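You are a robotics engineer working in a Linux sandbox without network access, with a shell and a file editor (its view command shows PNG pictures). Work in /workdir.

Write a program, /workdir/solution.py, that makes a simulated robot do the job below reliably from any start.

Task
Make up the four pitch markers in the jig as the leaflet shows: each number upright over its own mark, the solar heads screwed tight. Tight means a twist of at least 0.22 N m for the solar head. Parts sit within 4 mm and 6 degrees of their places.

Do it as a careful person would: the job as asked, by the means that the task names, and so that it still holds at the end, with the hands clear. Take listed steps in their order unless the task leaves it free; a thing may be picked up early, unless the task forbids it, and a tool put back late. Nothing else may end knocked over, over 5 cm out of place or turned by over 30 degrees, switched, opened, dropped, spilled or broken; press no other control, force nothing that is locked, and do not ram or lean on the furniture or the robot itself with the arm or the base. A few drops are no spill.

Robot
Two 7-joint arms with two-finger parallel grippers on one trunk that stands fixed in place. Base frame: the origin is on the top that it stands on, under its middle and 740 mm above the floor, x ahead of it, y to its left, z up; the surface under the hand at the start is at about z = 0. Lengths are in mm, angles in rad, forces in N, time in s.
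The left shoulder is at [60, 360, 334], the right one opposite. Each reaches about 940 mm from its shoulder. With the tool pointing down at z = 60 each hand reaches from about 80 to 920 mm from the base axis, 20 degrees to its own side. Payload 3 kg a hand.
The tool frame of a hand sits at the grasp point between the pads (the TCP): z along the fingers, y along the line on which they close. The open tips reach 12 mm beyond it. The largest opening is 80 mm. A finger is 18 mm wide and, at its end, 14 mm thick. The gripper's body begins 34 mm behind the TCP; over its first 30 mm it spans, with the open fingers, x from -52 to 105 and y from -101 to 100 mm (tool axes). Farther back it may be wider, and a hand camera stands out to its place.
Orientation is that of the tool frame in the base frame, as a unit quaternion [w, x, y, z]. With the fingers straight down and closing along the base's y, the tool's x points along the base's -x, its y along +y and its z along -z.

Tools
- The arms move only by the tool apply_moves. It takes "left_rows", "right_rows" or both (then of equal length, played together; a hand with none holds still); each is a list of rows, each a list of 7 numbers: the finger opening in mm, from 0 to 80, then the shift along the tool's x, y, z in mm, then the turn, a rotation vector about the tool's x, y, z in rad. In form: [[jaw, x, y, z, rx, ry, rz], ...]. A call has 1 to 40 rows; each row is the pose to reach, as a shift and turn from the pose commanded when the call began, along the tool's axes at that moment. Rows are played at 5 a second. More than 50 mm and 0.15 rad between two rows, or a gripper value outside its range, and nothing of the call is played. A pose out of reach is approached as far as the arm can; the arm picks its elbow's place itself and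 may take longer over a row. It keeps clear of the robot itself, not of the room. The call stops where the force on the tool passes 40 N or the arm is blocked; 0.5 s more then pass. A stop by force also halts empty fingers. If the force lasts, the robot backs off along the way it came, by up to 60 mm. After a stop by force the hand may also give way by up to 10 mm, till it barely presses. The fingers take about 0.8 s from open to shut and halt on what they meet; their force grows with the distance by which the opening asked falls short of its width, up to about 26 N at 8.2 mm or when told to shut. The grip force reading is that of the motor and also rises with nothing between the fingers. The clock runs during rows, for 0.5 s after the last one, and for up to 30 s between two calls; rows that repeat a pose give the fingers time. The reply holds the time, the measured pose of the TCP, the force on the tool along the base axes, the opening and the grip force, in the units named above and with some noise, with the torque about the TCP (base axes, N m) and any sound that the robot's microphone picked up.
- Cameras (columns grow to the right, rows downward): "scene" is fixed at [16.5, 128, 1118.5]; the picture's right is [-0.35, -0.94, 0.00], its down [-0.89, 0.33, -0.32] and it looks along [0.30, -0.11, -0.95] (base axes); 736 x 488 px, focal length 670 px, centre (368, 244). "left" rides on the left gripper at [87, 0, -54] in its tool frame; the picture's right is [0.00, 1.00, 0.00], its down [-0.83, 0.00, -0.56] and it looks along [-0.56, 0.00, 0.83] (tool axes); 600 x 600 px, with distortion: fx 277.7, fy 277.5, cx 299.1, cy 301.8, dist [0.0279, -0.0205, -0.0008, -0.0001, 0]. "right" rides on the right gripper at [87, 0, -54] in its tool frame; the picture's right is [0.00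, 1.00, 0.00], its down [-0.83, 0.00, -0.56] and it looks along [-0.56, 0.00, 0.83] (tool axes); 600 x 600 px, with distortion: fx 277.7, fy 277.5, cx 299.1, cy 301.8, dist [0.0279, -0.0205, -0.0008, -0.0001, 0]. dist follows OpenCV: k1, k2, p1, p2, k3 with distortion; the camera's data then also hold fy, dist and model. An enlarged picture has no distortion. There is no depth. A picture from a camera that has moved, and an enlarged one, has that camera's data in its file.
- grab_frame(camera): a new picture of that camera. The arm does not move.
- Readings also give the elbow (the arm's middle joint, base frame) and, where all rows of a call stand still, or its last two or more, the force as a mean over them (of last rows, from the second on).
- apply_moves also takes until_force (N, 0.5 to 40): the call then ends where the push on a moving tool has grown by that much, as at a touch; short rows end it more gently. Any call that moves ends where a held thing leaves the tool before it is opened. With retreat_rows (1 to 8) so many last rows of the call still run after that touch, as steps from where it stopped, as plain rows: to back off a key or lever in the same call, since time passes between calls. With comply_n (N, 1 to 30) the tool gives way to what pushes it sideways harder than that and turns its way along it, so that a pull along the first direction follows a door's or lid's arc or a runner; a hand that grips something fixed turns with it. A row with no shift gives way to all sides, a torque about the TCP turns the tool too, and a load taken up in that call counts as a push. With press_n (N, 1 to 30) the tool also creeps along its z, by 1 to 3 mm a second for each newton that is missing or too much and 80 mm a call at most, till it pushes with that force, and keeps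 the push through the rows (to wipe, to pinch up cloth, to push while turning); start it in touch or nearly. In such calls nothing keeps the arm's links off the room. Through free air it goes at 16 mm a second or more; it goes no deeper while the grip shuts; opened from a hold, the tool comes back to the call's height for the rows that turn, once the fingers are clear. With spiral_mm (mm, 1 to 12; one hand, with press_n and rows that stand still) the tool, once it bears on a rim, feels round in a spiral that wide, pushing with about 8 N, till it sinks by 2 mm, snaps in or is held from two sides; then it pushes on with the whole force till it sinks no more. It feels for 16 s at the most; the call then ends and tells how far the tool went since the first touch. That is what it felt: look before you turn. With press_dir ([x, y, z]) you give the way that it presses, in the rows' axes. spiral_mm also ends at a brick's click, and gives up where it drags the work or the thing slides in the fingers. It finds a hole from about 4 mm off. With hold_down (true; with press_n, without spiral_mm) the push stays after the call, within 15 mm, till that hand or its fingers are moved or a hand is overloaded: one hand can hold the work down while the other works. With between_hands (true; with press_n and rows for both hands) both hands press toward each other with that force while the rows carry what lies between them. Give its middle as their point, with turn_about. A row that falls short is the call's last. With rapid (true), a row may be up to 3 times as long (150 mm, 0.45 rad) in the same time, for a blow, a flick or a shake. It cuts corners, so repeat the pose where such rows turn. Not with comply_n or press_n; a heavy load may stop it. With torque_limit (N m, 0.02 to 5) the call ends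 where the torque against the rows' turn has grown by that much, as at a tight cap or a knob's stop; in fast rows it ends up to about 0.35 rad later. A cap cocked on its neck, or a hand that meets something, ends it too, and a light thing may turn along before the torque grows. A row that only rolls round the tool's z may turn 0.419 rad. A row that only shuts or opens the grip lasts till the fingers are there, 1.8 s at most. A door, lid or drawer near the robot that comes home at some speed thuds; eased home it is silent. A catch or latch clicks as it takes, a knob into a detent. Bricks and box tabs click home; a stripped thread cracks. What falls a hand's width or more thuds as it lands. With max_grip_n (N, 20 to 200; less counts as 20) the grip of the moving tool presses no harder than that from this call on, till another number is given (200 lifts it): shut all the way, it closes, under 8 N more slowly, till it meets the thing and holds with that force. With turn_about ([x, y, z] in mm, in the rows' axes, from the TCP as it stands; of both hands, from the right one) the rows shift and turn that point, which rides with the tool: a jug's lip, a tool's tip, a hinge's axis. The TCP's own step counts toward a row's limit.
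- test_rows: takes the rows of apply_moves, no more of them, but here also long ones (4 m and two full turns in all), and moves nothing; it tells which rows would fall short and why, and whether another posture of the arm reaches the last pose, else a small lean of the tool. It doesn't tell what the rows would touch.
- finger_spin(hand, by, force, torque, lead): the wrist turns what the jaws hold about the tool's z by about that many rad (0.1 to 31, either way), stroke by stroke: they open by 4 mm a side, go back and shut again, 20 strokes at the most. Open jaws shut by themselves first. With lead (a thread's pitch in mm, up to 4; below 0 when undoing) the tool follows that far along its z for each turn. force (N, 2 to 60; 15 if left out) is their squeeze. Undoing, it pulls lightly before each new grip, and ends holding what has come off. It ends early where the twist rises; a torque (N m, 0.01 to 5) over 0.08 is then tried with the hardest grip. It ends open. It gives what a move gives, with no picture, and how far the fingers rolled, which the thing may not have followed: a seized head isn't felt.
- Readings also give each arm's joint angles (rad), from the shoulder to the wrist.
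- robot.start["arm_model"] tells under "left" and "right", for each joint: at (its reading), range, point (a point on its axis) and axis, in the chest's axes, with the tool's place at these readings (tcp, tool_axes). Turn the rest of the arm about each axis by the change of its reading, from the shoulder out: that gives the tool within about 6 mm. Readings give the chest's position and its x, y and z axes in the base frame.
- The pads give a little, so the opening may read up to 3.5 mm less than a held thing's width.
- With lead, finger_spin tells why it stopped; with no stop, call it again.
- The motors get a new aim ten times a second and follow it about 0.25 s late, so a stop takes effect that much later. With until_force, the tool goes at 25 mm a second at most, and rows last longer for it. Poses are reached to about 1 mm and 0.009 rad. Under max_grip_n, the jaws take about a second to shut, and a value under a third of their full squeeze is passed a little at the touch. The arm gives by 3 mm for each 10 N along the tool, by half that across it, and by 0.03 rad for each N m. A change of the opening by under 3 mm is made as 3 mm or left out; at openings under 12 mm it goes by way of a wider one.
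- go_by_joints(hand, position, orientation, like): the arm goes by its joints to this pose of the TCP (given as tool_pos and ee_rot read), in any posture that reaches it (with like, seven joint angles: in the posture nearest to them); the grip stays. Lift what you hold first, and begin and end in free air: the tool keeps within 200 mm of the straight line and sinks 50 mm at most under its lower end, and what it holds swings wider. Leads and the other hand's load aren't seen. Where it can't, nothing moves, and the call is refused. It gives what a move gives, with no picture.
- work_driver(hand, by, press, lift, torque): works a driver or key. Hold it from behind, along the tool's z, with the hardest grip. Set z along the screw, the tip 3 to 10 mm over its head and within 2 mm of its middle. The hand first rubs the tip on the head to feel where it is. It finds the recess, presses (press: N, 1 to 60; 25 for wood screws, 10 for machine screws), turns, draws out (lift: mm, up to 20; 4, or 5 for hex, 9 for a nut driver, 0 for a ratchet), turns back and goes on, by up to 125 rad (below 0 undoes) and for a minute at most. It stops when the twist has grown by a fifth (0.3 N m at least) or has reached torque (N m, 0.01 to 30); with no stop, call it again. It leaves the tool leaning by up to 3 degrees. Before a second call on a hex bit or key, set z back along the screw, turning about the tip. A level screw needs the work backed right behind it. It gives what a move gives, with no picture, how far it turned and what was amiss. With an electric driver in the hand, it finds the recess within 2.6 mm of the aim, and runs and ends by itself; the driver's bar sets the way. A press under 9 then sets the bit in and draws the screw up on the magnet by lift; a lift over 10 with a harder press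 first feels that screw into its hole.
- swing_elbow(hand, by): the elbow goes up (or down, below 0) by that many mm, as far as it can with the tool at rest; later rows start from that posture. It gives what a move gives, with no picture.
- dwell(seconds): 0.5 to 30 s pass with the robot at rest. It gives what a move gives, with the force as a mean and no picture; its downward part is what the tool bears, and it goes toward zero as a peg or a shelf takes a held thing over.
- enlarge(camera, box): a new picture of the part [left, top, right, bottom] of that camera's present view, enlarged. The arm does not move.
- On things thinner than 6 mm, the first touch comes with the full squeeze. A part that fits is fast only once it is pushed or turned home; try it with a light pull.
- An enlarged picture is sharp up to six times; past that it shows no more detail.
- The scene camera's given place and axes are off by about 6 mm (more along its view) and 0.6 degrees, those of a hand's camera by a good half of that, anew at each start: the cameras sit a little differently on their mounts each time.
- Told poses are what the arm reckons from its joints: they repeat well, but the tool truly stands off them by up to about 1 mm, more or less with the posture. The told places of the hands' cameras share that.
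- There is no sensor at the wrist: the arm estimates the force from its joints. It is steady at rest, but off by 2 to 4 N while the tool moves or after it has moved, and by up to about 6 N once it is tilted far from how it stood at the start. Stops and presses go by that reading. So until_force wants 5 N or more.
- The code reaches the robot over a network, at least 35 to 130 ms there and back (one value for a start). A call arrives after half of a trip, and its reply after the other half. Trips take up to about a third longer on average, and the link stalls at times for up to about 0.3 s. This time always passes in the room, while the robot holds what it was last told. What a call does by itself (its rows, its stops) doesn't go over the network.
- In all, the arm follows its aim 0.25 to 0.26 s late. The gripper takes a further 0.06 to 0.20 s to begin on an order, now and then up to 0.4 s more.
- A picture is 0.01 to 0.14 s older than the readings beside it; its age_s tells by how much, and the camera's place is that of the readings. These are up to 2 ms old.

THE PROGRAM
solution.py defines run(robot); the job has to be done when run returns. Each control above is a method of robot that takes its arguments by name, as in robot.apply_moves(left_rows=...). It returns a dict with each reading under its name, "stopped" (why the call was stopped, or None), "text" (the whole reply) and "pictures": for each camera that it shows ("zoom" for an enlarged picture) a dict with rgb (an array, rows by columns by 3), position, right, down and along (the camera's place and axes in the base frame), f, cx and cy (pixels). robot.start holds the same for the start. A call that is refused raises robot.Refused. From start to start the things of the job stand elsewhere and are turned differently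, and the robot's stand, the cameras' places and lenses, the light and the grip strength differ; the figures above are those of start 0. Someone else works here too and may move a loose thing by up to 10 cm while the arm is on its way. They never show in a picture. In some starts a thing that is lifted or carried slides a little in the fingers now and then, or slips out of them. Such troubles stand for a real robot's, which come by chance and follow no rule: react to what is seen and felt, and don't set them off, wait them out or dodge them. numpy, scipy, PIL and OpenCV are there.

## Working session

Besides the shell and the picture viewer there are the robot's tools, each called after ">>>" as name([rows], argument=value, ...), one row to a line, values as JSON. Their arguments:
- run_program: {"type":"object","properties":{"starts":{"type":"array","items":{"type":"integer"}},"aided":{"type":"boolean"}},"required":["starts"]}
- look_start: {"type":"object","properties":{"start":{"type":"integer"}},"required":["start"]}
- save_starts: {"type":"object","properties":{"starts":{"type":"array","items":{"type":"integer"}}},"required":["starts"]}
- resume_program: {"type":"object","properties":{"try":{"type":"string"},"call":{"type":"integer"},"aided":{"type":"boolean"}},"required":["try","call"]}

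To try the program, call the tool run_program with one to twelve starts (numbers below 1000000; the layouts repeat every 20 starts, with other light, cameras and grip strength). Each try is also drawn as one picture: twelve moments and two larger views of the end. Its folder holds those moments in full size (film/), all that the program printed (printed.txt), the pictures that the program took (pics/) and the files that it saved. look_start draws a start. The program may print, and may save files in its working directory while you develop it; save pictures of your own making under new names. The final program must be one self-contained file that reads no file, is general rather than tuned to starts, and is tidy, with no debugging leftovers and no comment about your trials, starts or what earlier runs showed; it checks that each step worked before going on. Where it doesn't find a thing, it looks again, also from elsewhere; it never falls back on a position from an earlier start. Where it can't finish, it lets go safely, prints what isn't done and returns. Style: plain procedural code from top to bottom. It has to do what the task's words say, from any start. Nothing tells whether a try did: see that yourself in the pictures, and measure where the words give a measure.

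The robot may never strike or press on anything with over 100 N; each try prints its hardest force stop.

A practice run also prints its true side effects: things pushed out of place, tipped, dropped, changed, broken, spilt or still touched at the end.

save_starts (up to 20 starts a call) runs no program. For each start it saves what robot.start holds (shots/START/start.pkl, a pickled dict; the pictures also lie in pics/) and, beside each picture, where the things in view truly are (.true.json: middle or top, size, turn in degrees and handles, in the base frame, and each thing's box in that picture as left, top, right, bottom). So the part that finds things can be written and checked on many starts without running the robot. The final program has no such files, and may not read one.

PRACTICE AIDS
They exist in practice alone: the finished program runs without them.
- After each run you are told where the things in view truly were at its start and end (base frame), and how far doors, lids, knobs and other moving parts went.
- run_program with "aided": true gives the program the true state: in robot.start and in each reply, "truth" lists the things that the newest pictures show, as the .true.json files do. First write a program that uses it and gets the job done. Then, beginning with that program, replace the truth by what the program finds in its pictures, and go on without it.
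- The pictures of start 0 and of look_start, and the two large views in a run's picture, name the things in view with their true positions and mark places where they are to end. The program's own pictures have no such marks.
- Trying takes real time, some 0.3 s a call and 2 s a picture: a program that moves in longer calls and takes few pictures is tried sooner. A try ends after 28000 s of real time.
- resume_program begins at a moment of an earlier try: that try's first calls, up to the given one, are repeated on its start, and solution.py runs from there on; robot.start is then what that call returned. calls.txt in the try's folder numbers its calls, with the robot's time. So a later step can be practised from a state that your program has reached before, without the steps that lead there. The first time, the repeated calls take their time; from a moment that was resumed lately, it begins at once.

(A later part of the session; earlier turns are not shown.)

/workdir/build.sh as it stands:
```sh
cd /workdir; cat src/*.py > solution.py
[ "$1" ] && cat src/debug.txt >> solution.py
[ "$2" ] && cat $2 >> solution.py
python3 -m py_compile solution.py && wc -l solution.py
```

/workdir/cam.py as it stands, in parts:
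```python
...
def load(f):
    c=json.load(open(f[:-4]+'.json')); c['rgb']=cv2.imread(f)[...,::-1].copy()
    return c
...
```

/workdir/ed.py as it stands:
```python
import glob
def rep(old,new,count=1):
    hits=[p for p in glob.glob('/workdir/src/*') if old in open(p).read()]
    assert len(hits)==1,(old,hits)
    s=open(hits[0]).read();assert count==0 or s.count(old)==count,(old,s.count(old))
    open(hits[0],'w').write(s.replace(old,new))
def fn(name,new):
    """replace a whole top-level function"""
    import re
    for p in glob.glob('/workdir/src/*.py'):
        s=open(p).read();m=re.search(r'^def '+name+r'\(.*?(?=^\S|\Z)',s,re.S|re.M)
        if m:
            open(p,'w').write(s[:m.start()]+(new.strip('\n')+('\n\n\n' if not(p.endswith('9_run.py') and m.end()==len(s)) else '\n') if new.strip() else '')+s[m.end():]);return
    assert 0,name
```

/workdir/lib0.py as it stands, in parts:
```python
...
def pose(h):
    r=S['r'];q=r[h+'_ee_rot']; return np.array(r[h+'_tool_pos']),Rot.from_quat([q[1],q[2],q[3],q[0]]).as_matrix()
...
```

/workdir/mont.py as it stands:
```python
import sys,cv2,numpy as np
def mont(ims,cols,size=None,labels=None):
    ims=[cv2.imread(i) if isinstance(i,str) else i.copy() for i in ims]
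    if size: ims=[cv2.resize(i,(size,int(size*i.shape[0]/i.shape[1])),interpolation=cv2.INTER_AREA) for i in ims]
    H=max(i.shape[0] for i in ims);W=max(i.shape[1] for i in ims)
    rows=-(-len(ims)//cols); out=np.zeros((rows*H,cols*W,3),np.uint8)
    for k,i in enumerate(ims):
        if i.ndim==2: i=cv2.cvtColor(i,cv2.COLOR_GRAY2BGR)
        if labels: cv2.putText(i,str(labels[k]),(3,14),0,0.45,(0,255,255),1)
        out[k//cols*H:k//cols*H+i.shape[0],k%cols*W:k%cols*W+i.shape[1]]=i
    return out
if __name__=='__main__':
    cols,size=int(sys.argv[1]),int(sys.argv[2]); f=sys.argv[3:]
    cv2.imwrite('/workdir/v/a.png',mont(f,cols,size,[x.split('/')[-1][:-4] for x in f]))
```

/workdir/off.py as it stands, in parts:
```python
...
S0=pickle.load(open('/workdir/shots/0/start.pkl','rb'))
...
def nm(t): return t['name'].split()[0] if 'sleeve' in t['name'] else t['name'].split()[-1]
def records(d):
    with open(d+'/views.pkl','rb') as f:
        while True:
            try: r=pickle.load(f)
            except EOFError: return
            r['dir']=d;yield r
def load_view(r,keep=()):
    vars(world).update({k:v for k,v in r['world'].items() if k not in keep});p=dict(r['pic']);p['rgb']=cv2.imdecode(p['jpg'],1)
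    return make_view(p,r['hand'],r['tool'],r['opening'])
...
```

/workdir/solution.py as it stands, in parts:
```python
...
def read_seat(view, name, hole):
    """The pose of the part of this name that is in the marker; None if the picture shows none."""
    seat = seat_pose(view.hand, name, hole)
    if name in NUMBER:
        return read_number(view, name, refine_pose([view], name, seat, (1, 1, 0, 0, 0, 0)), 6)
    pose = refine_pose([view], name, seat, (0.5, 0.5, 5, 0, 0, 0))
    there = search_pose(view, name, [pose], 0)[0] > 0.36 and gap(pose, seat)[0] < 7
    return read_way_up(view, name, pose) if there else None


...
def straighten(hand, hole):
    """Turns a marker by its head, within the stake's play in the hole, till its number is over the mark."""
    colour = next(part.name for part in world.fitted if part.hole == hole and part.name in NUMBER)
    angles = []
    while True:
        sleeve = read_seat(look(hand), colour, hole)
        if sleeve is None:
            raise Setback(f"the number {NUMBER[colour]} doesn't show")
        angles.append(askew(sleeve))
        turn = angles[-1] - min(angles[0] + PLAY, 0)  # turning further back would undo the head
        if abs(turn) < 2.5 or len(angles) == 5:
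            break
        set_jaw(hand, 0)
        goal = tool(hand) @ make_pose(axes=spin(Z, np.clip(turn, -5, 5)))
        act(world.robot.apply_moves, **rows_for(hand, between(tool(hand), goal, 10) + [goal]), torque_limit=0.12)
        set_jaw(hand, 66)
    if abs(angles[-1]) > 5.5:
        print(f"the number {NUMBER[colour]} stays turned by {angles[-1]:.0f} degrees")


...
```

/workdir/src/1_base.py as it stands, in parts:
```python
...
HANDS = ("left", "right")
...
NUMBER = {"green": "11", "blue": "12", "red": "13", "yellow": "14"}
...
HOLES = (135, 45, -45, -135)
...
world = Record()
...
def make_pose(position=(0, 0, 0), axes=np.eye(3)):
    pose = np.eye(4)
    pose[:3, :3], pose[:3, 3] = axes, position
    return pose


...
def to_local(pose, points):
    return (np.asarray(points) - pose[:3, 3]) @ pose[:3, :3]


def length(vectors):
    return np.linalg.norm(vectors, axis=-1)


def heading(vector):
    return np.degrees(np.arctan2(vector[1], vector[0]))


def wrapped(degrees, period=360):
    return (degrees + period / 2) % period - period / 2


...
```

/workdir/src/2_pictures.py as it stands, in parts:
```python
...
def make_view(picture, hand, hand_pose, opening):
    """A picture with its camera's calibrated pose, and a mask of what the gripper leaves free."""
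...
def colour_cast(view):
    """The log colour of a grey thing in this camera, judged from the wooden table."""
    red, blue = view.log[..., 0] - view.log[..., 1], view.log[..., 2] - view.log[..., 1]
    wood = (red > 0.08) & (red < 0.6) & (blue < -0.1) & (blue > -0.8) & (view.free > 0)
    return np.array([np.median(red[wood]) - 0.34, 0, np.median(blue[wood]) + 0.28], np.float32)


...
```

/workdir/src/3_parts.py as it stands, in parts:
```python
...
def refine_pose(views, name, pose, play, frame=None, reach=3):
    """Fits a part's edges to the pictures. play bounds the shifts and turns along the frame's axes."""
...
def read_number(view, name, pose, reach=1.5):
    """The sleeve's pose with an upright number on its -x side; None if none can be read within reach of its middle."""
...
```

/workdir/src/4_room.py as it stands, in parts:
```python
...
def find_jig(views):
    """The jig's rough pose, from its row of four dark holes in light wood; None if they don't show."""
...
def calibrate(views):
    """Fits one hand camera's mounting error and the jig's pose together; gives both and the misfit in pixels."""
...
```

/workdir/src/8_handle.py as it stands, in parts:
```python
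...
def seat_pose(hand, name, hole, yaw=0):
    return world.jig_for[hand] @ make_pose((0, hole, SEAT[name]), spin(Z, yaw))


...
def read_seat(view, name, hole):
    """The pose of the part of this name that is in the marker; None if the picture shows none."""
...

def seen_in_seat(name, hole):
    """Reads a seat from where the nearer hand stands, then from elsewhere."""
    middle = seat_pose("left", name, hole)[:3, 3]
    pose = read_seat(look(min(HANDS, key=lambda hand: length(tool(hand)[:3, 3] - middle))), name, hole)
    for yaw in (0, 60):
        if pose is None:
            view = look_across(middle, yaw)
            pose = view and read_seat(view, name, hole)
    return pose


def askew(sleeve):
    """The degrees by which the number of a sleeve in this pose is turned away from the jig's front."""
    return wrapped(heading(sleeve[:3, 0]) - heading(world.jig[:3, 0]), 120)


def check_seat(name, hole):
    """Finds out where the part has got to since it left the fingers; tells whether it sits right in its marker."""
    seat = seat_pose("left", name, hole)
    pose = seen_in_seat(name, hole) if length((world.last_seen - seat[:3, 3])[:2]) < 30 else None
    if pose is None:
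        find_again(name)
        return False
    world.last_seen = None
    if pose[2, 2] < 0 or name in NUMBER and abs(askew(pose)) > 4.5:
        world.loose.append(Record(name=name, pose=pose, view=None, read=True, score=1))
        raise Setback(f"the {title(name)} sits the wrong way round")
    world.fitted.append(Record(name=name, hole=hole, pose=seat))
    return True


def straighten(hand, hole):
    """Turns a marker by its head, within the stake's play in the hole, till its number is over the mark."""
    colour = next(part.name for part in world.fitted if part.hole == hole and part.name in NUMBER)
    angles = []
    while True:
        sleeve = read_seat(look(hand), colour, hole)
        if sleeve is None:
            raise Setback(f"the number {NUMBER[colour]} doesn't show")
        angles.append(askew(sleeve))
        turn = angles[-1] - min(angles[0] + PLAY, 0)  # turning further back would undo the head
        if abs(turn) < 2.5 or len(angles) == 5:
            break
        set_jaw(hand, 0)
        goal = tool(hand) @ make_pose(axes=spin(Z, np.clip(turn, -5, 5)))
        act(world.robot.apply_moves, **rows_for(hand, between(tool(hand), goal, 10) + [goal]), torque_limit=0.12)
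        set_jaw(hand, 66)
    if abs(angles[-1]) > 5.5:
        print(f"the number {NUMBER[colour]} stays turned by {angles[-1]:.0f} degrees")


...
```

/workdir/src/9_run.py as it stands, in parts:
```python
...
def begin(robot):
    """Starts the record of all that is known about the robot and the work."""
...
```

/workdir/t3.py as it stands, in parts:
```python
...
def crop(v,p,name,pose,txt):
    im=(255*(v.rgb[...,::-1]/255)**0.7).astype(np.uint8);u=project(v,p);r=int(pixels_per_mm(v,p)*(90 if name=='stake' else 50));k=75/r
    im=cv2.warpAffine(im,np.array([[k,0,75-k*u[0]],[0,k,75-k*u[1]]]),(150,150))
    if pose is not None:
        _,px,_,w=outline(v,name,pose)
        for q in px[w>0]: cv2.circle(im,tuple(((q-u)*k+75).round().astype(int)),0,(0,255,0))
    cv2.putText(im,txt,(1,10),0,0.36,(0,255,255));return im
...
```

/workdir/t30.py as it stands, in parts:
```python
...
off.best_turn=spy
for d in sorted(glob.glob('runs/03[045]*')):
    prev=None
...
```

```bash
cd /workdir && cat off.py; cat src/7_survey.py; ls runs/036_start103/pics | head -30; cat runs/036_start103/pics/349_right.json
```

```text
import glob,pickle,time,sys,re,json
exec(''.join(open(f).read() for f in sorted(glob.glob('/workdir/src/*.py'))))
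from mont import mont
S0=pickle.load(open('/workdir/shots/0/start.pkl','rb'))
vars(world).update(robot=Record(start=S0),reading=dict(S0),jig=None,leaflet=None,loose=[],fitted=[],cradle=[],upset=set(),failed=[],load=dict.fromkeys(HANDS))
def nm(t): return t['name'].split()[0] if 'sleeve' in t['name'] else t['name'].split()[-1]
def records(d):
    with open(d+'/views.pkl','rb') as f:
        while True:
            try: r=pickle.load(f)
            except EOFError: return
            r['dir']=d;yield r
def load_view(r,keep=()):
    vars(world).update({k:v for k,v in r['world'].items() if k not in keep});p=dict(r['pic']);p['rgb']=cv2.imdecode(p['jpg'],1)
    return make_view(p,r['hand'],r['tool'],r['opening'])
def crop(v,p,name,pose,txt,S=150,mm=None):
    im=(255*(v.rgb[...,::-1]/255)**0.6).astype(np.uint8);u=project(v,p);r=pixels_per_mm(v,p)*(mm or (90 if name=='stake' else 50));k=S/2/r
    im=cv2.warpAffine(im,np.array([[k,0,S/2-k*u[0]],[0,k,S/2-k*u[1]]]),(S,S))
    if pose is not None:
        _,px,_,w=outline(v,name,pose)
        for q in px[w>0]: cv2.circle(im,tuple(((q-u)*k+S/2).round().astype(int)),0,(0,255,0))
    for i,t in enumerate(txt.split('\n')): cv2.putText(im,t,(1,10+11*i),0,0.36,(0,255,255))
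    return im
# ---------------------------------------------------------------- looking round

def aimed_at(point, reach, yaw, tilt):
    """The tool pose that has a point in the middle of the hand camera's picture, so far from the lens."""
    return tool_pose(point, yaw, tilt) @ make_pose(-np.add((87, 0, -54), reach * np.array([-0.56, 0, 0.83])))


def hands_for(point):
    """Both hands, the one that reaches the point more easily first."""
    return sorted(HANDS, key=lambda hand: abs(length((point - shoulder(hand))[:2]) - 450))


def look_from(choices):
    """A picture from the first of the hands and poses that can be taken up; None if none can."""
    for hand, pose in choices:
        way = follow(hand, [pose])
        if way and clearances(hand, way, 80, obstacles(hand)).min() > 20:
            try:
                travel(hand, pose)
                set_jaw(hand, 80)
                return look(hand)
            except Setback as setback:
                print(setback)
    return None


def look_down_on(point, reach, turn=0):
    point = np.array(point, float)
    return look_from((hand, aimed_at(point, reach, yaw + turn, tilt)) for tilt in (30, 15, 0)
                     for hand in hands_for(point) for yaw in (0, bearing(hand, point), bearing(hand, point) + 180))


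def look_across(point, yaw):
    """A close, slanting picture of a point, looking about toward a heading."""
    return look_from((hand, aimed_at(point, reach, yaw + turn, 0)) for reach in (220, 320)
                     for turn in (0, 40, -40, 180, 140, -140) for hand in hands_for(point))


def lookouts(middle):
    """Points all over the table to look down on, in one sweep."""
    return [(x, middle + y, 0) for k, y in enumerate(range(-500, 501, 250)) for x in (180, 400, 600)[::(-1) ** k]]


def note_parts(view):
    """Brings the list of loose parts up to date from a picture."""
    if view is None:
        return
    found = find_parts(view)

    def still_there(part):
        if any(length((part.pose - other.pose)[:2, 3]) < 32 for other in found):
            return False
        plain = steepness(view, part.pose[:3, 3]) > 0.7 and outline(view, part.name, part.pose)[3].sum() > 0.95
        return not plain or search_pose(view, part.name, [part.pose], 10)[0] > 0.25

    world.loose = found + [part for part in world.loose if still_there(part)]


def calibrate_camera(hand):
    """Finds the hand camera's mounting error and the jig's exact pose, from pictures all round the jig."""
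    stations = ((0, 340, None), (0, 210, 85), (100, 190, None), (-100, 190, None), (0, 210, -90), (0, 210, -175))
    views = []
    for attempt in range(3):
        for along, reach, turn in stations:
            point = to_base(world.jig, along * Y)
            yaw = 10 * attempt + (0 if turn is None else bearing(hand, point) + SIDE[hand] * turn)
            view = look_from((hand, aimed_at(point, reach + more, yaw, tilt))
                             for more, tilt in product((0, 60), (0, 15, 30)))
            views += [view] if view else []
        mount, jig, misfit = calibrate(views)
        if len(views) > 2 and misfit < 1:
            world.mount[hand], world.jig = mount, jig
            world.jig_for[hand] = jig
            return views
    raise Setback(f"the {hand} camera's pictures of the jig don't agree")


def seek(names, spot):
    """Looks over the table, from a spot outward and then more closely, while any part of these names is missing."""
    points = sorted([spot * (1, 1, 0)] + lookouts(world.jig[1, 3]), key=lambda point: length(point - spot))
    for reach, turn in ((380, 0), (280, 90), (280, -90)):
        for point in points:
            known = world.loose + world.fitted
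            missing = [name for name in names if len(named(name, known)) < (1 if name in NUMBER else 4)]
            if not missing:
                return
            note_parts(look_down_on(point, reach, turn))
        world.upset.update(missing)


def survey():
    """Finds the jig, the leaflet and the loose parts; gives the colours of the jig's marks."""
    views = []
    for count, point in enumerate([(430, 330, 0), (430, -330, 0), (430, 0, 0)] + lookouts(0), 1):
        view = look_down_on(point, 480)
        if view:
            world.cast.setdefault(view.hand, colour_cast(view))
            views.append(view)
        if count >= 3 and world.jig is None:
            world.jig = find_jig(views)
        if world.jig is not None:
            world.leaflet = find_leaflet(views)
        if world.leaflet is not None:
            break
    else:
        raise Setback("the jig and the leaflet don't show")
    close = calibrate_camera("right") + calibrate_camera("left")
    for view in views:
        view.pose = nudged(view.told, world.mount[view.hand], view.told)
    leaflet = find_leaflet(views)
    world.leaflet = world.leaflet if leaflet is None else leaflet
    for view in views + close:
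        note_parts(view)
    seek(list(HALF), world.jig[:3, 3])
    world.cradle = [make_pose(part.pose[:3, 3], spin(Z, heading(part.pose[:3, 2])))
                    for part in named("stake", world.loose)]
    return read_marks(close)


000_left.json
000_left.png
000_right.json
000_right.png
000_scene.json
000_scene.png
006_left.json
006_left.png
011_right.json
011_right.png
017_left.json
017_left.png
025_right.json
025_right.png
029_right.json
029_right.png
032_right.json
032_right.png
036_right.json
036_right.png
040_right.json
040_right.png
044_right.json
044_right.png
052_left.json
052_left.png
055_left.json
055_left.png
059_left.json
059_left.png
{"position": [298.0, 93.2, 230.9], "right": [-0.5002, 0.8659, 0.0006], "down": [0.7127, 0.4113, 0.5682], "along": [0.4918, 0.2847, -0.8229], "f": 277.7, "cx": 299.1, "cy": 301.8, "fy": 277.5, "dist": [0.0279, -0.0205, -0.0008, -0.0001, 0], "model": "radial", "age_s": 0.099}
```

```bash
cd /workdir && cat src/6_move.py; grep -n grab_frame runs/036_start103/calls.txt | wc -l; ls runs/036_start103/pics/*.png | wc -l; grep -n grab_frame runs/036_start103/calls.txt | tail -22 | tr '\n' ';'
```

```text
# ---------------------------------------------------------------- moving

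def tool(hand):
    axes = Rotation.from_quat(np.roll(world.reading[hand + "_ee_rot"], -1)).as_matrix()
    return make_pose(world.reading[hand + "_tool_pos"], axes)


def joint_angles(hand):
    return np.array(world.reading[hand + "_joint angles"])


def width(hand):
    return world.reading[hand + "_gripper_width"]


def act(control, **arguments):
    """Works one of the robot's controls and keeps its readings; gives the reason if it was stopped."""
    try:
        reply = control(**arguments)
    except world.robot.Refused as refusal:
        raise Refusal(f"a move was refused: {refusal}") from None
    world.reading.update(reply)
    for hand, load in world.load.items():
        if load and (width(hand) < 6 or "left the tool" in str(reply["stopped"])):
            world.load[hand] = None
            world.last_seen = (tool(hand) @ load.hold)[:3, 3]
            world.upset.add(load.name)
            raise Setback(f"the {title(load.name)} slipped out of the fingers")
    return reply["stopped"]


def rows_for(hand, poses):
    steps = np.linalg.inv(tool(hand)) @ np.array(poses)
    rows = [[world.jaw[hand], *step[:3, 3], *cv2.Rodrigues(step[:3, :3])[0][:, 0]] for step in steps]
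    return {hand + "_rows": np.array(rows).tolist()}


def glide(hand, goal, step=30, **options):
    """Moves the tool straight to a pose, by step mm a row."""
    count = int(max(np.divide(gap(tool(hand), goal), (step, 7)))) + 1
    return act(world.robot.apply_moves, **rows_for(hand, between(tool(hand), goal, min(count, 39)) + [goal]), **options)


def arrive(hand, goal, step=30, **options):
    """A straight move that has to end at its goal."""
    stopped = glide(hand, goal, step, **options)
    if max(gap(tool(hand), goal)) > 3:
        raise Setback(f"the {hand} hand fell short: {stopped or 'out of reach'}")


def settle(hand, goal):
    """Takes up the small error that a move leaves."""
    for _ in range(3):
        if max(gap(tool(hand), goal)) > 0.8:
            arrive(hand, between(tool(hand), goal, 4)[2])


def set_jaw(hand, opening):
    world.jaw[hand] = opening
    if abs(width(hand) - opening) > 2:
        act(world.robot.apply_moves, **{hand + "_rows": [[float(opening), 0, 0, 0, 0, 0, 0]] * 2})


def raised(pose, height, toward=None):
    """The pose lifted to a height, straight up or slanting toward a point."""
    aside = 0 * Z if toward is None else (toward - pose[:3, 3]) * (1, 1, 0)
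    return shifted(pose, max(height - pose[2, 3], 0) * (Z + 0.8 * aside / max(length(aside), 200)))


def find_route(hand, goal):
    """A free way to a pose, as joint angles: the hand rises to the first, swings to the last and goes down."""
    bodies, start, now = obstacles(hand), tool(hand), joint_angles(hand)

    def room(way, among=bodies):
        return clearances(hand, way, width(hand), among, world.load[hand])

    hard = [solid(body.pose, *body.half) for body in bodies]
    home = solve_arm(hand, tool_pose(shoulder(hand) + (360, -60 * SIDE[hand], 90)))
    best = (2, None)
    open_spaces = (None, (420, 0, 0), (420, -1000, 0), (420, 1000, 0))
    for toward, detour, height in product(open_spaces, ([], [home]), (0, 140, 200, 260, 340, 420)):
        rise = [now] + follow(hand, [start, raised(start, height, toward)], now, partly=True)[1:]
        fall = follow(hand, [goal, raised(goal, height, toward)], partly=True)
        if fall and all(((room(way) > 3) | (room(way[:1]) < 4)).all() for way in (rise, fall)):
            stops = [rise[-1], *detour, fall[-1]]
            swing = np.vstack([np.linspace(first, second, int((abs(second - first) @ LEVERS) / 40) + 2)
                               for first, second in zip(stops, stops[1:])])
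            at_ends = np.minimum(room(rise[:1], hard), room(fall[:1], hard))
            allowance = [body.padded * max(25 - end, 0) for body, end in zip(bodies, at_ends)]
            least = np.minimum(room(swing), room(swing, hard) + allowance).min()
            best = max(best, (least, stops), key=lambda option: option[0])
            if best[0] > 18:
                break
    if not best[1]:
        raise Setback(f"the {hand} arm has no free way")
    return best[1]


def turn_joints(hand, start, end):
    """Turns the joints evenly from one posture to another; in halves if the way is long or is refused."""
    span, pose = max(abs(end - start) * LEVERS), arm_frames(hand, end)[0]
    if span < 600:
        turn = np.roll(Rotation.from_matrix(pose[:3, :3]).as_quat(), 1)
        try:
            return act(world.robot.go_by_joints, hand=hand, position=pose[:3, 3].tolist(),
                       orientation=turn.tolist(), like=end.tolist())
        except Refusal:
            if span < 40:
                raise
    return turn_joints(hand, start, (start + end) / 2) or turn_joints(hand, (start + end) / 2, end)


def go_to(hand, goal):
    first, *stops = find_route(hand, goal)
    lift = (arm_frames(hand, first)[0] - tool(hand))[:3, 3]
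    if length(lift) > 8:
        glide(hand, shifted(tool(hand), lift))
    for stop in stops:
        if stopped := turn_joints(hand, joint_angles(hand), stop):
            raise Setback(f"the {hand} arm was stopped: {stopped}")
    if gap(tool(hand), goal)[0] > 3:
        arrive(hand, goal)


def park(hand):
    if gap(tool(hand), parked(hand))[0] > 20:
        go_to(hand, parked(hand))


def travel(hand, goal):
    """Takes a hand to a pose by a free way, with the other arm out of it."""
    park(OTHER[hand])
    go_to(hand, goal)


def look(hand):
    """A picture from the hand's camera, taken again if it comes out dark."""
    for _ in range(3):
        act(world.robot.dwell, seconds=0.5)
        picture = world.robot.grab_frame(camera=hand)["pictures"][hand]
        if np.mean(picture["rgb"]) > 40:
            break
    world.view = make_view(picture, hand, tool(hand), width(hand))
    return world.view


60
63
254:254 500.9 s grab_frame;267:267 526.3 s grab_frame;273:273 539.5 s grab_frame;286:286 564.4 s grab_frame;291:291 574.6 s grab_frame;305:305 600.8 s grab_frame;311:311 611.8 s grab_frame;324:324 636.4 s grab_frame;330:330 650.9 s grab_frame;343:343 677.0 s grab_frame;349:349 772.2 s grab_frame;356:356 787.8 s grab_frame;370:370 813.4 s grab_frame;376:376 895.6 s grab_frame;384:384 911.2 s grab_frame;397:397 934.3 s grab_frame;404:404 945.6 s grab_frame;409:409 1026.8 s grab_frame;414:414 1035.5 s grab_frame;420:420 1048.2 s grab_frame;436:436 1075.1 s grab_frame;442:442 1169.9 s grab_frame;
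```

```bash
cd /workdir && export OMP_NUM_THREADS=1 && cat > t31.py <<'E'
import off
from off import *
from PIL import Image
J=[t for t in json.load(open(sorted(glob.glob('shots/3/pics/*scene.true.json'))[0])) if 'jig' in t['name']] if True else None
print(J)
E
python t31.py 2>&1 | tail -5; ls shots/3 shots/3/pics
```

```text
Traceback (most recent call last):
  File "/workdir/t31.py", line 4, in <module>
    J=[t for t in json.load(open(sorted(glob.glob('shots/3/pics/*scene.true.json'))[0])) if 'jig' in t['name']] if True else None
                                                                                                     ~^^^^^^^^
TypeError: string indices must be integers, not 'str'
shots/3:
pics
start.pkl

shots/3/pics:
000_left.json
000_left.png
000_left.true.json
000_right.json
000_right.png
000_right.true.json
000_scene.json
000_scene.png
000_scene.true.json
```

View /workdir/runs/036_start103/pics/349_right.png

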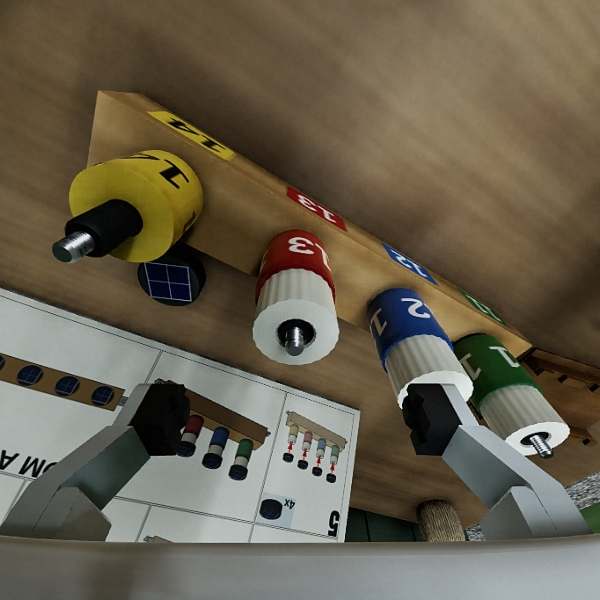

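```bash
cd /workdir && export OMP_NUM_THREADS=1 && cat > t31.py <<'E'
import off
from off import *
from PIL import Image
d=sys.argv[1]
calls=[int(l.split()[0]) for l in open(d+'/calls.txt') if 'grab_frame' in l]
pics=sorted(glob.glob(d+'/pics/*.png'))[3:]
begin(Record(start=S0))
def view(f):
    p=json.load(open(f[:-3]+'json'));p['rgb']=np.array(Image.open(f).convert('RGB'));hand=f[:-4].split('_')[-1]
    R=np.transpose([p[k] for k in('right','down','along')]);C=np.transpose([[0,1,0],[-.829,0,-.559],[-.559,0,.829]])
    T=make_pose(p['position'],R)@np.linalg.inv(make_pose((87,0,-54),C))
    return make_view(p,hand,T,66)
V=[view(f) for f in pics[:15]]
for v in V: world.cast.setdefault(v.hand,colour_cast(v))
world.jig=find_jig(V[:3])
for h in HANDS:
    vs=[v for v in V[3:] if v.hand==h][:6]
    world.mount[h],world.jig,mis=calibrate(vs);world.jig_for[h]=world.jig;print(h,len(vs),mis,world.jig[:3,3],heading(world.jig[:3,0]))
for c,f in list(zip(calls,pics))[15:]:
    v=view(f);o=[]
    for col,hole in zip(NUMBER,HOLES):
        p=read_seat(v,col,hole)
        o.append('   .' if p is None else '%4.0f'%askew(p))
    if o!=['   .']*4: print(c,f[-13:],*o, to_local(world.jig,v.pose[:3,3]).round())
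E
python t31.py runs/036_start103
```

```text
left 6 0.5234226038532175 [375.06837006 179.16842379  50.34576641] -0.17006766885690303
right 6 0.24981961720854273 [373.95004631 180.43122889  50.33563678] -0.03126349891723754
110 /136_left.png    .    .    .   56 [  -3. -175.   61.]
175 209_right.png   -1    .    .    . [-31.  56. 166.]
192 /228_left.png   -3    .    .    . [-67.  86. 201.]
198 /234_left.png   -3    1    .    . [-67.  86. 161.]
219 /257_left.png    .    .   -0    . [-30.  25. 162.]
227 /265_left.png   -2   13    .    . [-193.  459.   69.]
241 /280_left.png    .   -0   -1    . [  92. -165.  156.]
248 /288_left.png    .    .   -1    2 [ 115. -171.  106.]
254 294_right.png    .    1    0    . [-184.  -68.   97.]
267 308_right.png   -6    1   -2    . [-83. 114. 183.]
273 /315_left.png    .    .    .    9 [ -78. -125.   92.]
286 /329_left.png   -3    1   -0    2 [-70.  82. 178.]
305 349_right.png   -2    1   -2    4 [-75. -87. 181.]
324 /369_left.png    .    .   -1    3 [ -80. -140.  178.]
330 375_right.png    .    .   -0    7 [ 166. -167.   87.]
343 389_right.png   -5    3   -1    . [-84. 121. 200.]
349 396_right.png   -1    .    .    . [ 10.  50. 148.]
370 /418_left.png   -7    4   -0    . [-65.  87. 199.]
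376 /425_left.png   -6    2   -0    5 [ 82.  37. 145.]
397 446_right.png    .    4    .    4 [ 13. -54. 238.]
404 /454_left.png   -4    1   -0    4 [-116.  -43.  270.]
409 /460_left.png    .    2   -5    4 [ 81. -44. 144.]
414 /465_left.png    .    3   -0    4 [ 81. -37. 144.]
436 487_right.png    .    .    0    2 [ -70. -184.  204.]
442 495_right.png    .    .    .   -0 [  12. -221.  148.]
```

```bash
cd /workdir && export OMP_NUM_THREADS=1 && cat >> t31.py <<'E'
ims=[]
for n,k in (('396_right',0),('460_left',2),('465_left',2),('425_left',1)):
    v=view(d+'/pics/'+n+'.png');col=list(NUMBER)[k];s=seat_pose(v.hand,col,HOLES[k]);p=refine_pose([v],col,s,(1,1,0,0,0,0));print((p-s)[:3,3].round(1))
    ims.append(crop(v,s[:3,3],col,p,n,420,60))
cv2.imwrite('m.png',mont(ims,2))
E
python t31.py runs/036_start103 | tail -4
```

```text
[-1.1  1.3  0. ]
[-0.8 -1.5  0. ]
[-0.7 -1.2  0. ]
[-1.2 -1.   0. ]
```

View /workdir/m.png

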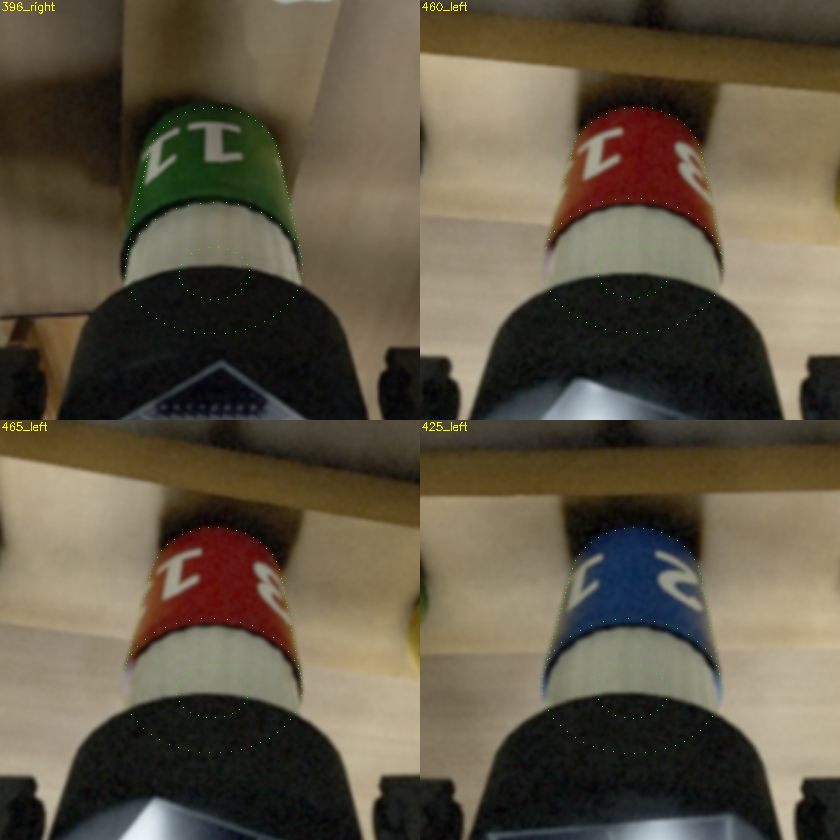

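```bash
cd /workdir && export OMP_NUM_THREADS=1 && cat > t32.py <<'E'
import off
from off import *
out=[];seq={}
for d in sorted(glob.glob('runs/02[569]*')+glob.glob('runs/03[045]*')):
    if not glob.glob(d+'/views.pkl'): continue
    for r in records(d):
        if not r.get('step') or len(r['step'])<2 or not r['world'].get('jig_for') or len(r['world']['jig_for'])<2: continue
        vars(world).update(r['world']);hole=r['step'][1]
        if hole not in HOLES: continue
        col=list(NUMBER)[HOLES.index(hole)]
        T={n:min((t for t in r['truth'] if nm(t)==n),key=lambda t:length(t['centre']-seat_pose('left',n,hole)[:3,3]),default=None) for n in('stake',col)}
        if None in T.values() or length(T[col]['centre']-seat_pose('left',col,hole)[:3,3])>6: continue
        tr=wrapped(T[col]['yaw']+90,120);st=wrapped(T['stake']['yaw'],90)
        kind='S' if 'straighten' in r['who'] else 'c' if 'check_seat' in r['who'] or 'seen_in_seat' in r['who'] else None
        if kind:
            seq.setdefault((d[5:],col),[]).append('%s%s:%d/%d'%(kind,r['step'][0][0],tr,st))
            r['tr'],r['col'],r['kind'],r['T']=tr,col,kind,T[col];r.pop('truth');out.append(r)
pickle.dump(out,open('num.pkl','wb'));print(len(out))
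for k,v in seq.items():
    if k[0]>'03': print(*k,*v)
E
python t32.py
```

```text
461
030_start34 green cg:1/0 cl:1/0 cl:1/0 cl:1/0 ch:1/0 ch:1/0 ch:1/0 Sh:1/0
030_start34 blue cb:-19/0 cb:-4/0 cl:-4/0 cl:-4/0 ch:-4/0 ch:-3/0 ch:-3/0 Sh:-7/-4 Sh:-2/0
030_start34 red cr:0/0 cl:0/0 cl:0/0 ch:0/0 Sh:1/0
030_start34 yellow cy:0/0 cl:0/0 cl:0/0 ch:0/0 ch:0/0
030_start35 green cg:-2/0 cl:-2/0 cl:-2/0 cl:-2/0 cl:-2/0 cl:-2/0 cl:-2/0 cl:-2/0 cl:-2/0 ch:-2/0 ch:-2/0 ch:-2/0 ch:-2/0 ch:-2/0 Sh:-6/-4 Sh:-5/-3 Sh:-1/1
030_start35 blue cb:1/0 cl:1/0 cl:1/0 ch:1/0 ch:1/0 Sh:-1/-1
030_start35 red cr:-2/0 cl:-2/0 cl:-2/0 ch:-2/0 ch:-2/0 ch:-2/0 ch:-2/0 ch:-2/0 Sh:-2/0 Sh:-5/-3 Sh:-1/1 Sh:-6/-4 Sh:-5/-3 Sh:-4/-2
030_start35 yellow cy:-1/1 cl:-1/1 cl:-1/1 cl:-1/1 ch:-2/0 Sh:-7/-4 Sh:-6/-4 Sh:-1/1
030_start36 green cg:-3/0 cg:3/0 cl:3/0 ch:3/0 ch:3/0 ch:3/0 ch:3/0 ch:3/0 ch:3/0 ch:3/0 ch:3/0 ch:3/0 ch:3/0 Sh:-1/-4
030_start36 blue cb:-1/0 cl:-1/0 ch:-1/0 ch:0/1 ch:0/1 Sh:-4/-3 Sh:-1/0
030_start36 red cr:2/0 cl:2/0 cl:2/0 ch:2/0 ch:2/1 ch:2/1 Sh:0/-4
030_start36 yellow cy:-1/1 cl:-1/0 ch:-1/0 ch:-1/1 Sh:-1/0
030_start37 green cg:0/0
030_start37 blue cb:-1/0
030_start38 green ch:0/0 ch:0/0 Sh:-4/-4 Sh:-1/0
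030_start38 blue ch:1/0 ch:1/0 Sh:-3/-4
030_start38 red ch:1/0 ch:1/0 Sh:-3/-3 Sh:0/0
030_start38 yellow ch:2/0 ch:2/0 Sh:-3/-4 Sh:1/-1
034_start34 green cg:-2/0 cl:-2/0 ch:-2/0 Sh:-6/-4 Sh:-4/-2
034_start34 blue cb:1/0 cl:1/0 ch:1/0 ch:1/0 ch:1/0 Sh:-3/-4 Sh:-1/-2
034_start34 red cr:19/0 cr:-1/0 cl:-1/0 ch:-1/0 ch:-1/0 Sh:0/1
034_start34 yellow cy:25/0 cy:25/0 cy:0/0 cl:0/0
034_start37 green cg:-3/0 cl:-3/0 cl:-4/0 cl:-4/0 ch:-4/0 Sh:-8/-4 Sh:-3/1 Sh:0/4
034_start37 blue cb:-1/0 cl:-1/0 cl:-1/0 ch:-1/0 Sh:-6/-4 Sh:-1/1
034_start37 red cr:-1/0 cl:-1/0 ch:-1/0 Sh:-5/-4 Sh:0/1
034_start37 yellow cy:-2/-3 cl:-2/-3 ch:-2/-2 ch:-2/-2 Sh:-3/-4
035_start45 green cg:-2/0 cl:-2/0 ch:-2/0 Sh:-6/-4 Sh:-6/-3 Sh:-5/-2 Sh:0/2
035_start45 blue cb:0/0 cl:0/0 ch:0/0 Sh:-5/-4 Sh:0/1
035_start45 red cr:0/0 cl:0/0 ch:-1/-1 Sh:-1/0
035_start45 yellow cy:-1/0 cl:-1/0 ch:-1/0 ch:-1/0 Sh:-2/-1 Sh:0/1
035_start49 green cg:0/0 cg:0/0 cl:0/0 ch:0/0 Sh:-5/-4 Sh:0/1
035_start49 blue cb:-1/0 cl:-1/0 ch:-1/0 Sh:-6/-4 Sh:0/1 Sh:-5/-4 Sh:0/1
035_start49 red cr:0/0 cl:0/0 ch:0/0 Sh:-4/-4 Sh:0/0
035_start49 yellow cy:-2/0 cl:-2/0 ch:-2/0 Sh:-3/-1 Sh:-1/1
035_start54 green cg:1/0 cl:1/0 ch:1/0 Sh:-4/-4 Sh:1/1
035_start54 blue cb:-1/0 cl:-1/0 ch:0/0 Sh:-4/-3 Sh:0/0
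035_start54 red cr:-1/0 cl:-1/0 ch:-1/0 Sh:0/0 Sh:-3/-3 Sh:-4/-4 Sh:-3/-4
035_start54 yellow cy:-2/0 cl:-2/0 ch:-2/0 Sh:-6/-4 Sh:-4/-2
035_start57 green cg:1/0 cl:1/0 ch:1/0 Sh:1/0
035_start57 blue cb:1/0 cl:1/0 ch:4/0 Sh:-1/-4
035_start57 red cr:1/0 cl:1/0 ch:1/0 Sh:1/0
035_start57 yellow cy:0/0 cl:0/0 ch:0/0 Sh:-3/-4
035_start58 green cg:3/0 cl:3/0 ch:3/0 Sh:-1/-4
035_start58 blue cb:0/0 cl:0/0 ch:0/0 Sh:-3/-4
035_start58 red cr:3/1 cl:2/0 ch:2/0 Sh:4/1 Sh:-1/-4
035_start58 yellow cy:1/0 cl:0/0 ch:0/0 Sh:-4/-4 Sh:-2/-3
035_start59 green cg:0/0 cl:0/0 ch:0/0 Sh:-4/-4 Sh:-3/-3
035_start59 blue cb:1/1 cl:2/1 ch:2/0 Sh:-1/-4
035_start59 red cr:0/0 cl:0/0 ch:0/0 Sh:-5/-4 Sh:1/1
035_start59 yellow cy:-1/0 cy:-1/0 cl:-1/0 ch:-1/0 Sh:-5/-4 Sh:-3/-2
```

```bash
cd /workdir && export OMP_NUM_THREADS=1 && cat > t33.py <<'E'
import off
from off import *
R=pickle.load(open('num.pkl','rb'));M=[]
for r in R:
    if r['kind']!='S' and r['step'][0]!=r['col'] and r['step'][0]!='head': continue
    v=load_view(r);hole=r['step'][1];col=r['col'];s=seat_pose(v.hand,col,hole)
    p=read_seat(v,col,hole);e=v.pose[:3,3]-s[:3,3]
    M.append((0 if r['kind']=='S' else 1 if r['step'][0]==col else 2,list(NUMBER).index(col),heading(e),np.nan if p is None else wrapped(askew(p)-r['tr'],120)))
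M=np.array(M)
def st(e):
    n=np.isnan(e).sum();e=e[~np.isnan(e)]
    return 'n%3d none%2d mean %5.2f sd %.2f min %4.1f max %4.1f'%(len(e),n,e.mean(),e.std(),e.min(),e.max()) if len(e) else ''
for k in range(3):
    print('kind',k,st(M[M[:,0]==k,3]))
    for c in range(4): print('   ',list(NUMBER)[c].ljust(6),st(M[(M[:,0]==k)&(M[:,1]==c),3]))
if len(sys.argv)>1:
  for a in range(-180,180,30): print(a,st(M[(M[:,0]==0)&(abs(wrapped(M[:,2]-a))<15),3]))
E
time python t33.py 1
```

```text
kind 0 n105 none 4 mean -0.11 sd 1.23 min -4.0 max  3.0
    green  n 28 none 2 mean -0.54 sd 1.00 min -3.1 max  1.0
    blue   n 24 none 0 mean  0.10 sd 1.53 min -4.0 max  2.1
    red    n 30 none 2 mean -0.12 sd 1.31 min -3.0 max  3.0
    yellow n 23 none 0 mean  0.22 sd 0.79 min -2.1 max  1.1
kind 1 n102 none 3 mean -0.62 sd 5.89 min -59.0 max  2.2
    green  n 26 none 1 mean -0.74 sd 0.81 min -3.3 max  0.1
    blue   n 26 none 0 mean  0.09 sd 0.65 min -1.1 max  1.1
    red    n 26 none 0 mean -0.19 sd 0.83 min -2.0 max  1.0
    yellow n 24 none 2 mean -1.72 sd 11.98 min -59.0 max  2.2
kind 2 n110 none23 mean  0.32 sd 1.69 min -5.0 max  4.0
    green  n 32 none 9 mean  0.03 sd 1.92 min -5.0 max  3.0
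    blue   n 28 none 4 mean  0.69 sd 1.33 min -2.0 max  3.1
    red    n 27 none 5 mean  0.55 sd 1.98 min -3.1 max  4.0
    yellow n 23 none 5 mean  0.01 sd 1.19 min -2.1 max  2.0
-180 n  4 none 0 mean -0.17 sd 1.09 min -1.9 max  1.1
-150 n 15 none 2 mean -0.42 sd 1.54 min -3.1 max  2.1
-120 n 24 none 2 mean -0.16 sd 0.77 min -2.1 max  1.1
-90 n 10 none 0 mean -0.25 sd 1.40 min -2.1 max  1.9
-60 n  1 none 0 mean -0.00 sd 0.00 min -0.0 max -0.0
-30 n  6 none 0 mean -0.00 sd 0.00 min -0.0 max  0.0
0 n 11 none 0 mean  0.36 sd 0.48 min -0.0 max  1.0
30 n  1 none 0 mean  0.00 sd 0.00 min  0.0 max  0.0
60 n  7 none 0 mean -0.29 sd 1.28 min -3.0 max  1.0
90 n 16 none 0 mean -0.75 sd 1.39 min -4.0 max  1.0
120 n  7 none 0 mean  1.28 sd 1.15 min -1.0 max  3.0
150 n  3 none 0 mean  0.98 sd 0.84 min -0.1 max  2.0
real	0m26.399s
user	0m26.075s
sys	0m0.320s
```

```bash
cd /workdir && export OMP_NUM_THREADS=1 && cat > t34.py <<'E'
import off
from off import *
import copy
R=[r for r in pickle.load(open('num.pkl','rb')) if r['kind']=='S' or r['step'][0] in (r['col'],'head')]
def chroma(v,g=100,k=1):
    w=copy.copy(v);w.rgb=(g*np.exp(v.log-k*v.log.mean(2,keepdims=True)-(1-k)*4.5)).astype(np.float32);return w
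def st(e):
    e=np.array(e);n=np.isnan(e).sum();e=e[abs(e)<20]
    return 'none%2d m %5.2f sd %.2f [%4.1f %4.1f]'%(n,e.mean(),e.std(),e.min(),e.max())
ol=outline
def no_top(view,name,pose):
    rows,px,n,w=ol(view,name,pose);return rows,px,n,w*(rows[:,2]<24.9)
def sides(view,name,pose):
    rows,px,n,w=ol(view,name,pose);return rows,px,n,w*(abs(rows[:,2])<24.9)
P=(1,1,0,0,0,0)
VAR={'now':(ol,lambda v:[v],P,3),'nominal':(ol,lambda v:[v],(0,)*6,3),'chroma':(ol,lambda v:[chroma(v)],P,3),'notop':(no_top,lambda v:[v],P,3),
 'notop chroma':(no_top,lambda v:[chroma(v)],P,3),'notop both':(no_top,lambda v:[v,chroma(v)],P,3),'sides chroma':(sides,lambda v:[chroma(v)],P,3),'both':(ol,lambda v:[v,chroma(v)],P,3),'r2':(ol,lambda v:[v],P,1.5)}
E={k:[[],[],[]] for k in VAR}
for r in R:
    v=load_view(r);hole=r['step'][1];col=r['col'];s=seat_pose(v.hand,col,hole);kind=0 if r['kind']=='S' else 1 if r['step'][0]==col else 2
    for k,(o,f,p,re_) in VAR.items():
        off.outline=o
        q=read_number(v,col,refine_pose(f(v),col,s,p,reach=re_),1.5)
        E[k][kind].append(np.nan if q is None else wrapped(askew(q)-r['tr'],120))
for k in E: print(k.ljust(13),' | '.join(st(e) for e in E[k]))
print(R[0]['T'])
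E
time python t34.py
```

```text
now           none16 m  0.12 sd 1.01 [-3.0  2.1] | none 3 m -0.04 sd 0.98 [-3.3  2.2] | none47 m  0.14 sd 1.49 [-4.1  4.0]
nominal       none 0 m  0.18 sd 1.46 [-3.0  3.1] | none 4 m -0.23 sd 1.84 [-4.1  4.7] | none18 m -0.19 sd 1.50 [-3.1  3.0]
chroma        none 2 m  0.16 sd 1.28 [-3.0  3.9] | none 3 m -0.02 sd 1.34 [-4.0  4.0] | none31 m -0.20 sd 1.59 [-5.0  3.0]
notop         none 1 m -0.08 sd 0.92 [-3.1  2.1] | none 3 m  0.11 sd 1.08 [-3.3  2.2] | none53 m  0.39 sd 1.45 [-3.0  4.0]
notop chroma  none 3 m  0.14 sd 1.31 [-3.0  3.9] | none 4 m -0.01 sd 1.59 [-4.0  4.0] | none30 m -0.13 sd 1.68 [-5.0  4.0]
notop both    none 3 m -0.06 sd 0.94 [-2.1  2.1] | none 5 m  0.12 sd 1.08 [-3.3  3.0] | none53 m -0.18 sd 1.28 [-4.0  3.0]
sides chroma  none 6 m  0.10 sd 1.38 [-4.0  3.0] | none 4 m  0.20 sd 1.63 [-4.0  5.0] | none25 m -0.08 sd 1.62 [-4.1  3.0]
both          none 7 m -0.02 sd 1.07 [-2.1  2.9] | none 3 m  0.01 sd 1.02 [-3.3  2.2] | none40 m -0.04 sd 1.46 [-4.0  4.0]
r2            none 2 m -0.04 sd 1.00 [-3.1  2.1] | none 3 m -0.07 sd 0.94 [-3.3  2.2] | none30 m  0.12 sd 1.30 [-3.1  3.0]
{'name': 'green number sleeve', 'centre': [373.0, 116.0, 80.0], 'size': [44.0, 44.0, 50.0], 'yaw': -86.0, 'tilt': 0, 'foot_top_z': [55.0, 105.0]}
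real	1m50.624s
user	1m50.363s
sys	0m0.248s
```

```bash
cd /workdir && export OMP_NUM_THREADS=1 && python - <<'E'
s=open('t34.py').read()
a=s.index("VAR={");b=s.index("E={k")
s=s[:a]+"""one=lambda v:[v]
def pl(x): return (x,x,0,0,0,0)
VAR={'r2':(ol,one,P,1.5),'r1':(ol,one,P,1),'notop r2':(no_top,one,P,1.5),'r2 .2':(ol,one,pl(.2),1.5),'r3 .2':(ol,one,pl(.2),3),'r2 .3':(ol,one,pl(.3),1.5),'notop .2':(no_top,one,pl(.2),1.5),'notop .3':(no_top,one,pl(.3),1.5),'nt both .2':(no_top,lambda v:[v,chroma(v)],pl(.2),1.5)}
"""+s[b:]
s=s.replace("print(R[0]['T'])","""
sys.argv=['','runs/036_start103'];t=open('t31.py').read();off.outline=ol;exec(t[:t.index('for c,f in')])
v=view(d+'/pics/396_right.png');s=seat_pose('right','green',135)
for k,(o,f,p,re_) in VAR.items():
    off.outline=o;q=read_number(v,'green',refine_pose(f(v),'green',s,p,reach=re_),6);print(k,q is not None and askew(q))
print(askew(read_number(v,'green',s,6)))
""")
open('t34.py','w').write(s)
E
python t34.py
```

```text
r2            none 2 m -0.04 sd 1.00 [-3.1  2.1] | none 3 m -0.07 sd 0.94 [-3.3  2.2] | none30 m  0.12 sd 1.30 [-3.1  3.0]
r1            none 1 m -0.01 sd 0.93 [-3.1  2.1] | none 3 m -0.03 sd 0.97 [-3.3  2.2] | none26 m  0.10 sd 1.33 [-4.0  4.0]
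notop r2      none 0 m -0.06 sd 0.86 [-3.1  2.1] | none 3 m  0.09 sd 1.03 [-3.3  2.2] | none31 m  0.18 sd 1.57 [-4.1  3.1]
r2 .2         none 0 m  0.10 sd 1.09 [-2.1  2.1] | none 3 m -0.06 sd 1.20 [-3.1  3.1] | none18 m -0.17 sd 1.42 [-3.1  3.0]
r3 .2         none 0 m  0.09 sd 1.08 [-2.1  2.1] | none 3 m -0.06 sd 1.20 [-3.1  3.1] | none18 m -0.18 sd 1.41 [-3.1  3.0]
r2 .3         none 0 m  0.09 sd 0.97 [-2.1  2.1] | none 3 m  0.01 sd 1.01 [-3.0  3.1] | none19 m -0.12 sd 1.31 [-3.1  3.0]
notop .2      none 0 m  0.16 sd 1.17 [-3.0  2.1] | none 4 m -0.13 sd 1.46 [-4.1  3.7] | none18 m -0.15 sd 1.41 [-3.1  3.0]
notop .3      none 0 m  0.11 sd 1.03 [-3.1  2.1] | none 3 m -0.06 sd 1.19 [-3.1  3.1] | none18 m -0.10 sd 1.33 [-3.1  3.0]
nt both .2    none 0 m  0.17 sd 1.11 [-2.1  2.1] | none 3 m -0.09 sd 1.34 [-3.1  4.0] | none18 m -0.14 sd 1.40 [-3.1  3.0]
left 6 0.5234226038532175 [375.06837006 179.16842379  50.34576641] -0.17006766885690303
right 6 0.24981961720854273 [373.95004631 180.43122889  50.33563678] -0.03126349891723754
r2 -3.9999999687033636
r1 -4.000001553438182
notop r2 -4.000001553437897
r2 .2 -4.000001553438807
r3 .2 -3.0000018363421503
r2 .3 -4.0000015534387785
notop .2 -3.0000015161714373
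notop .3 -3.000001836341383
nt both .2 -4.000001553439688
-4.000001804832408
```

```bash
cd /workdir && export OMP_NUM_THREADS=1 && python - <<'E'
from ed import *
rep("refine_pose([view], name, seat, (1, 1, 0, 0, 0, 0)), 6)","refine_pose([view], name, seat, (0.4, 0.4, 0, 0, 0, 0), reach=1.5), 6)")
rep("if abs(turn) < 2.5 or","if abs(turn) < 1.5 or")
E
./build.sh && awk 'length>120' solution.py; diff solution.py v/clean_v1.py; cp solution.py v/clean_v2.py; md5sum solution.py; python t33.py
```

```text
1545 solution.py
1380c1380
<         return read_number(view, name, refine_pose([view], name, seat, (0.4, 0.4, 0, 0, 0, 0), reach=1.5), 6)
---
>         return read_number(view, name, refine_pose([view], name, seat, (1, 1, 0, 0, 0, 0)), 6)
1427c1427
<         if abs(turn) < 1.5 or len(angles) == 5:
---
>         if abs(turn) < 2.5 or len(angles) == 5:
bca76005dbbdbbf05955d8335843d4ff  solution.py
kind 0 n109 none 0 mean  0.04 sd 1.01 min -3.1 max  2.1
    green  n 30 none 0 mean -0.31 sd 0.83 min -3.1 max  1.0
    blue   n 24 none 0 mean  0.14 sd 1.25 min -2.0 max  2.1
    red    n 32 none 0 mean  0.13 sd 0.95 min -2.0 max  2.0
    yellow n 23 none 0 mean  0.26 sd 0.94 min -1.9 max  1.9
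kind 1 n102 none 3 mean -0.62 sd 5.88 min -59.0 max  2.2
    green  n 26 none 1 mean -0.67 sd 0.75 min -2.3 max  0.1
    blue   n 26 none 0 mean  0.01 sd 0.78 min -2.1 max  1.1
    red    n 26 none 0 mean -0.15 sd 0.82 min -2.0 max  1.0
    yellow n 24 none 2 mean -1.76 sd 11.96 min -59.0 max  2.2
kind 2 n116 none17 mean -0.10 sd 1.34 min -4.0 max  3.0
    green  n 36 none 5 mean -0.60 sd 1.52 min -4.0 max  2.0
    blue   n 29 none 3 mean  0.14 sd 1.13 min -2.0 max  2.1
    red    n 28 none 4 mean  0.21 sd 1.22 min -2.1 max  3.0
    yellow n 23 none 5 mean  0.01 sd 1.16 min -2.1 max  2.0
```

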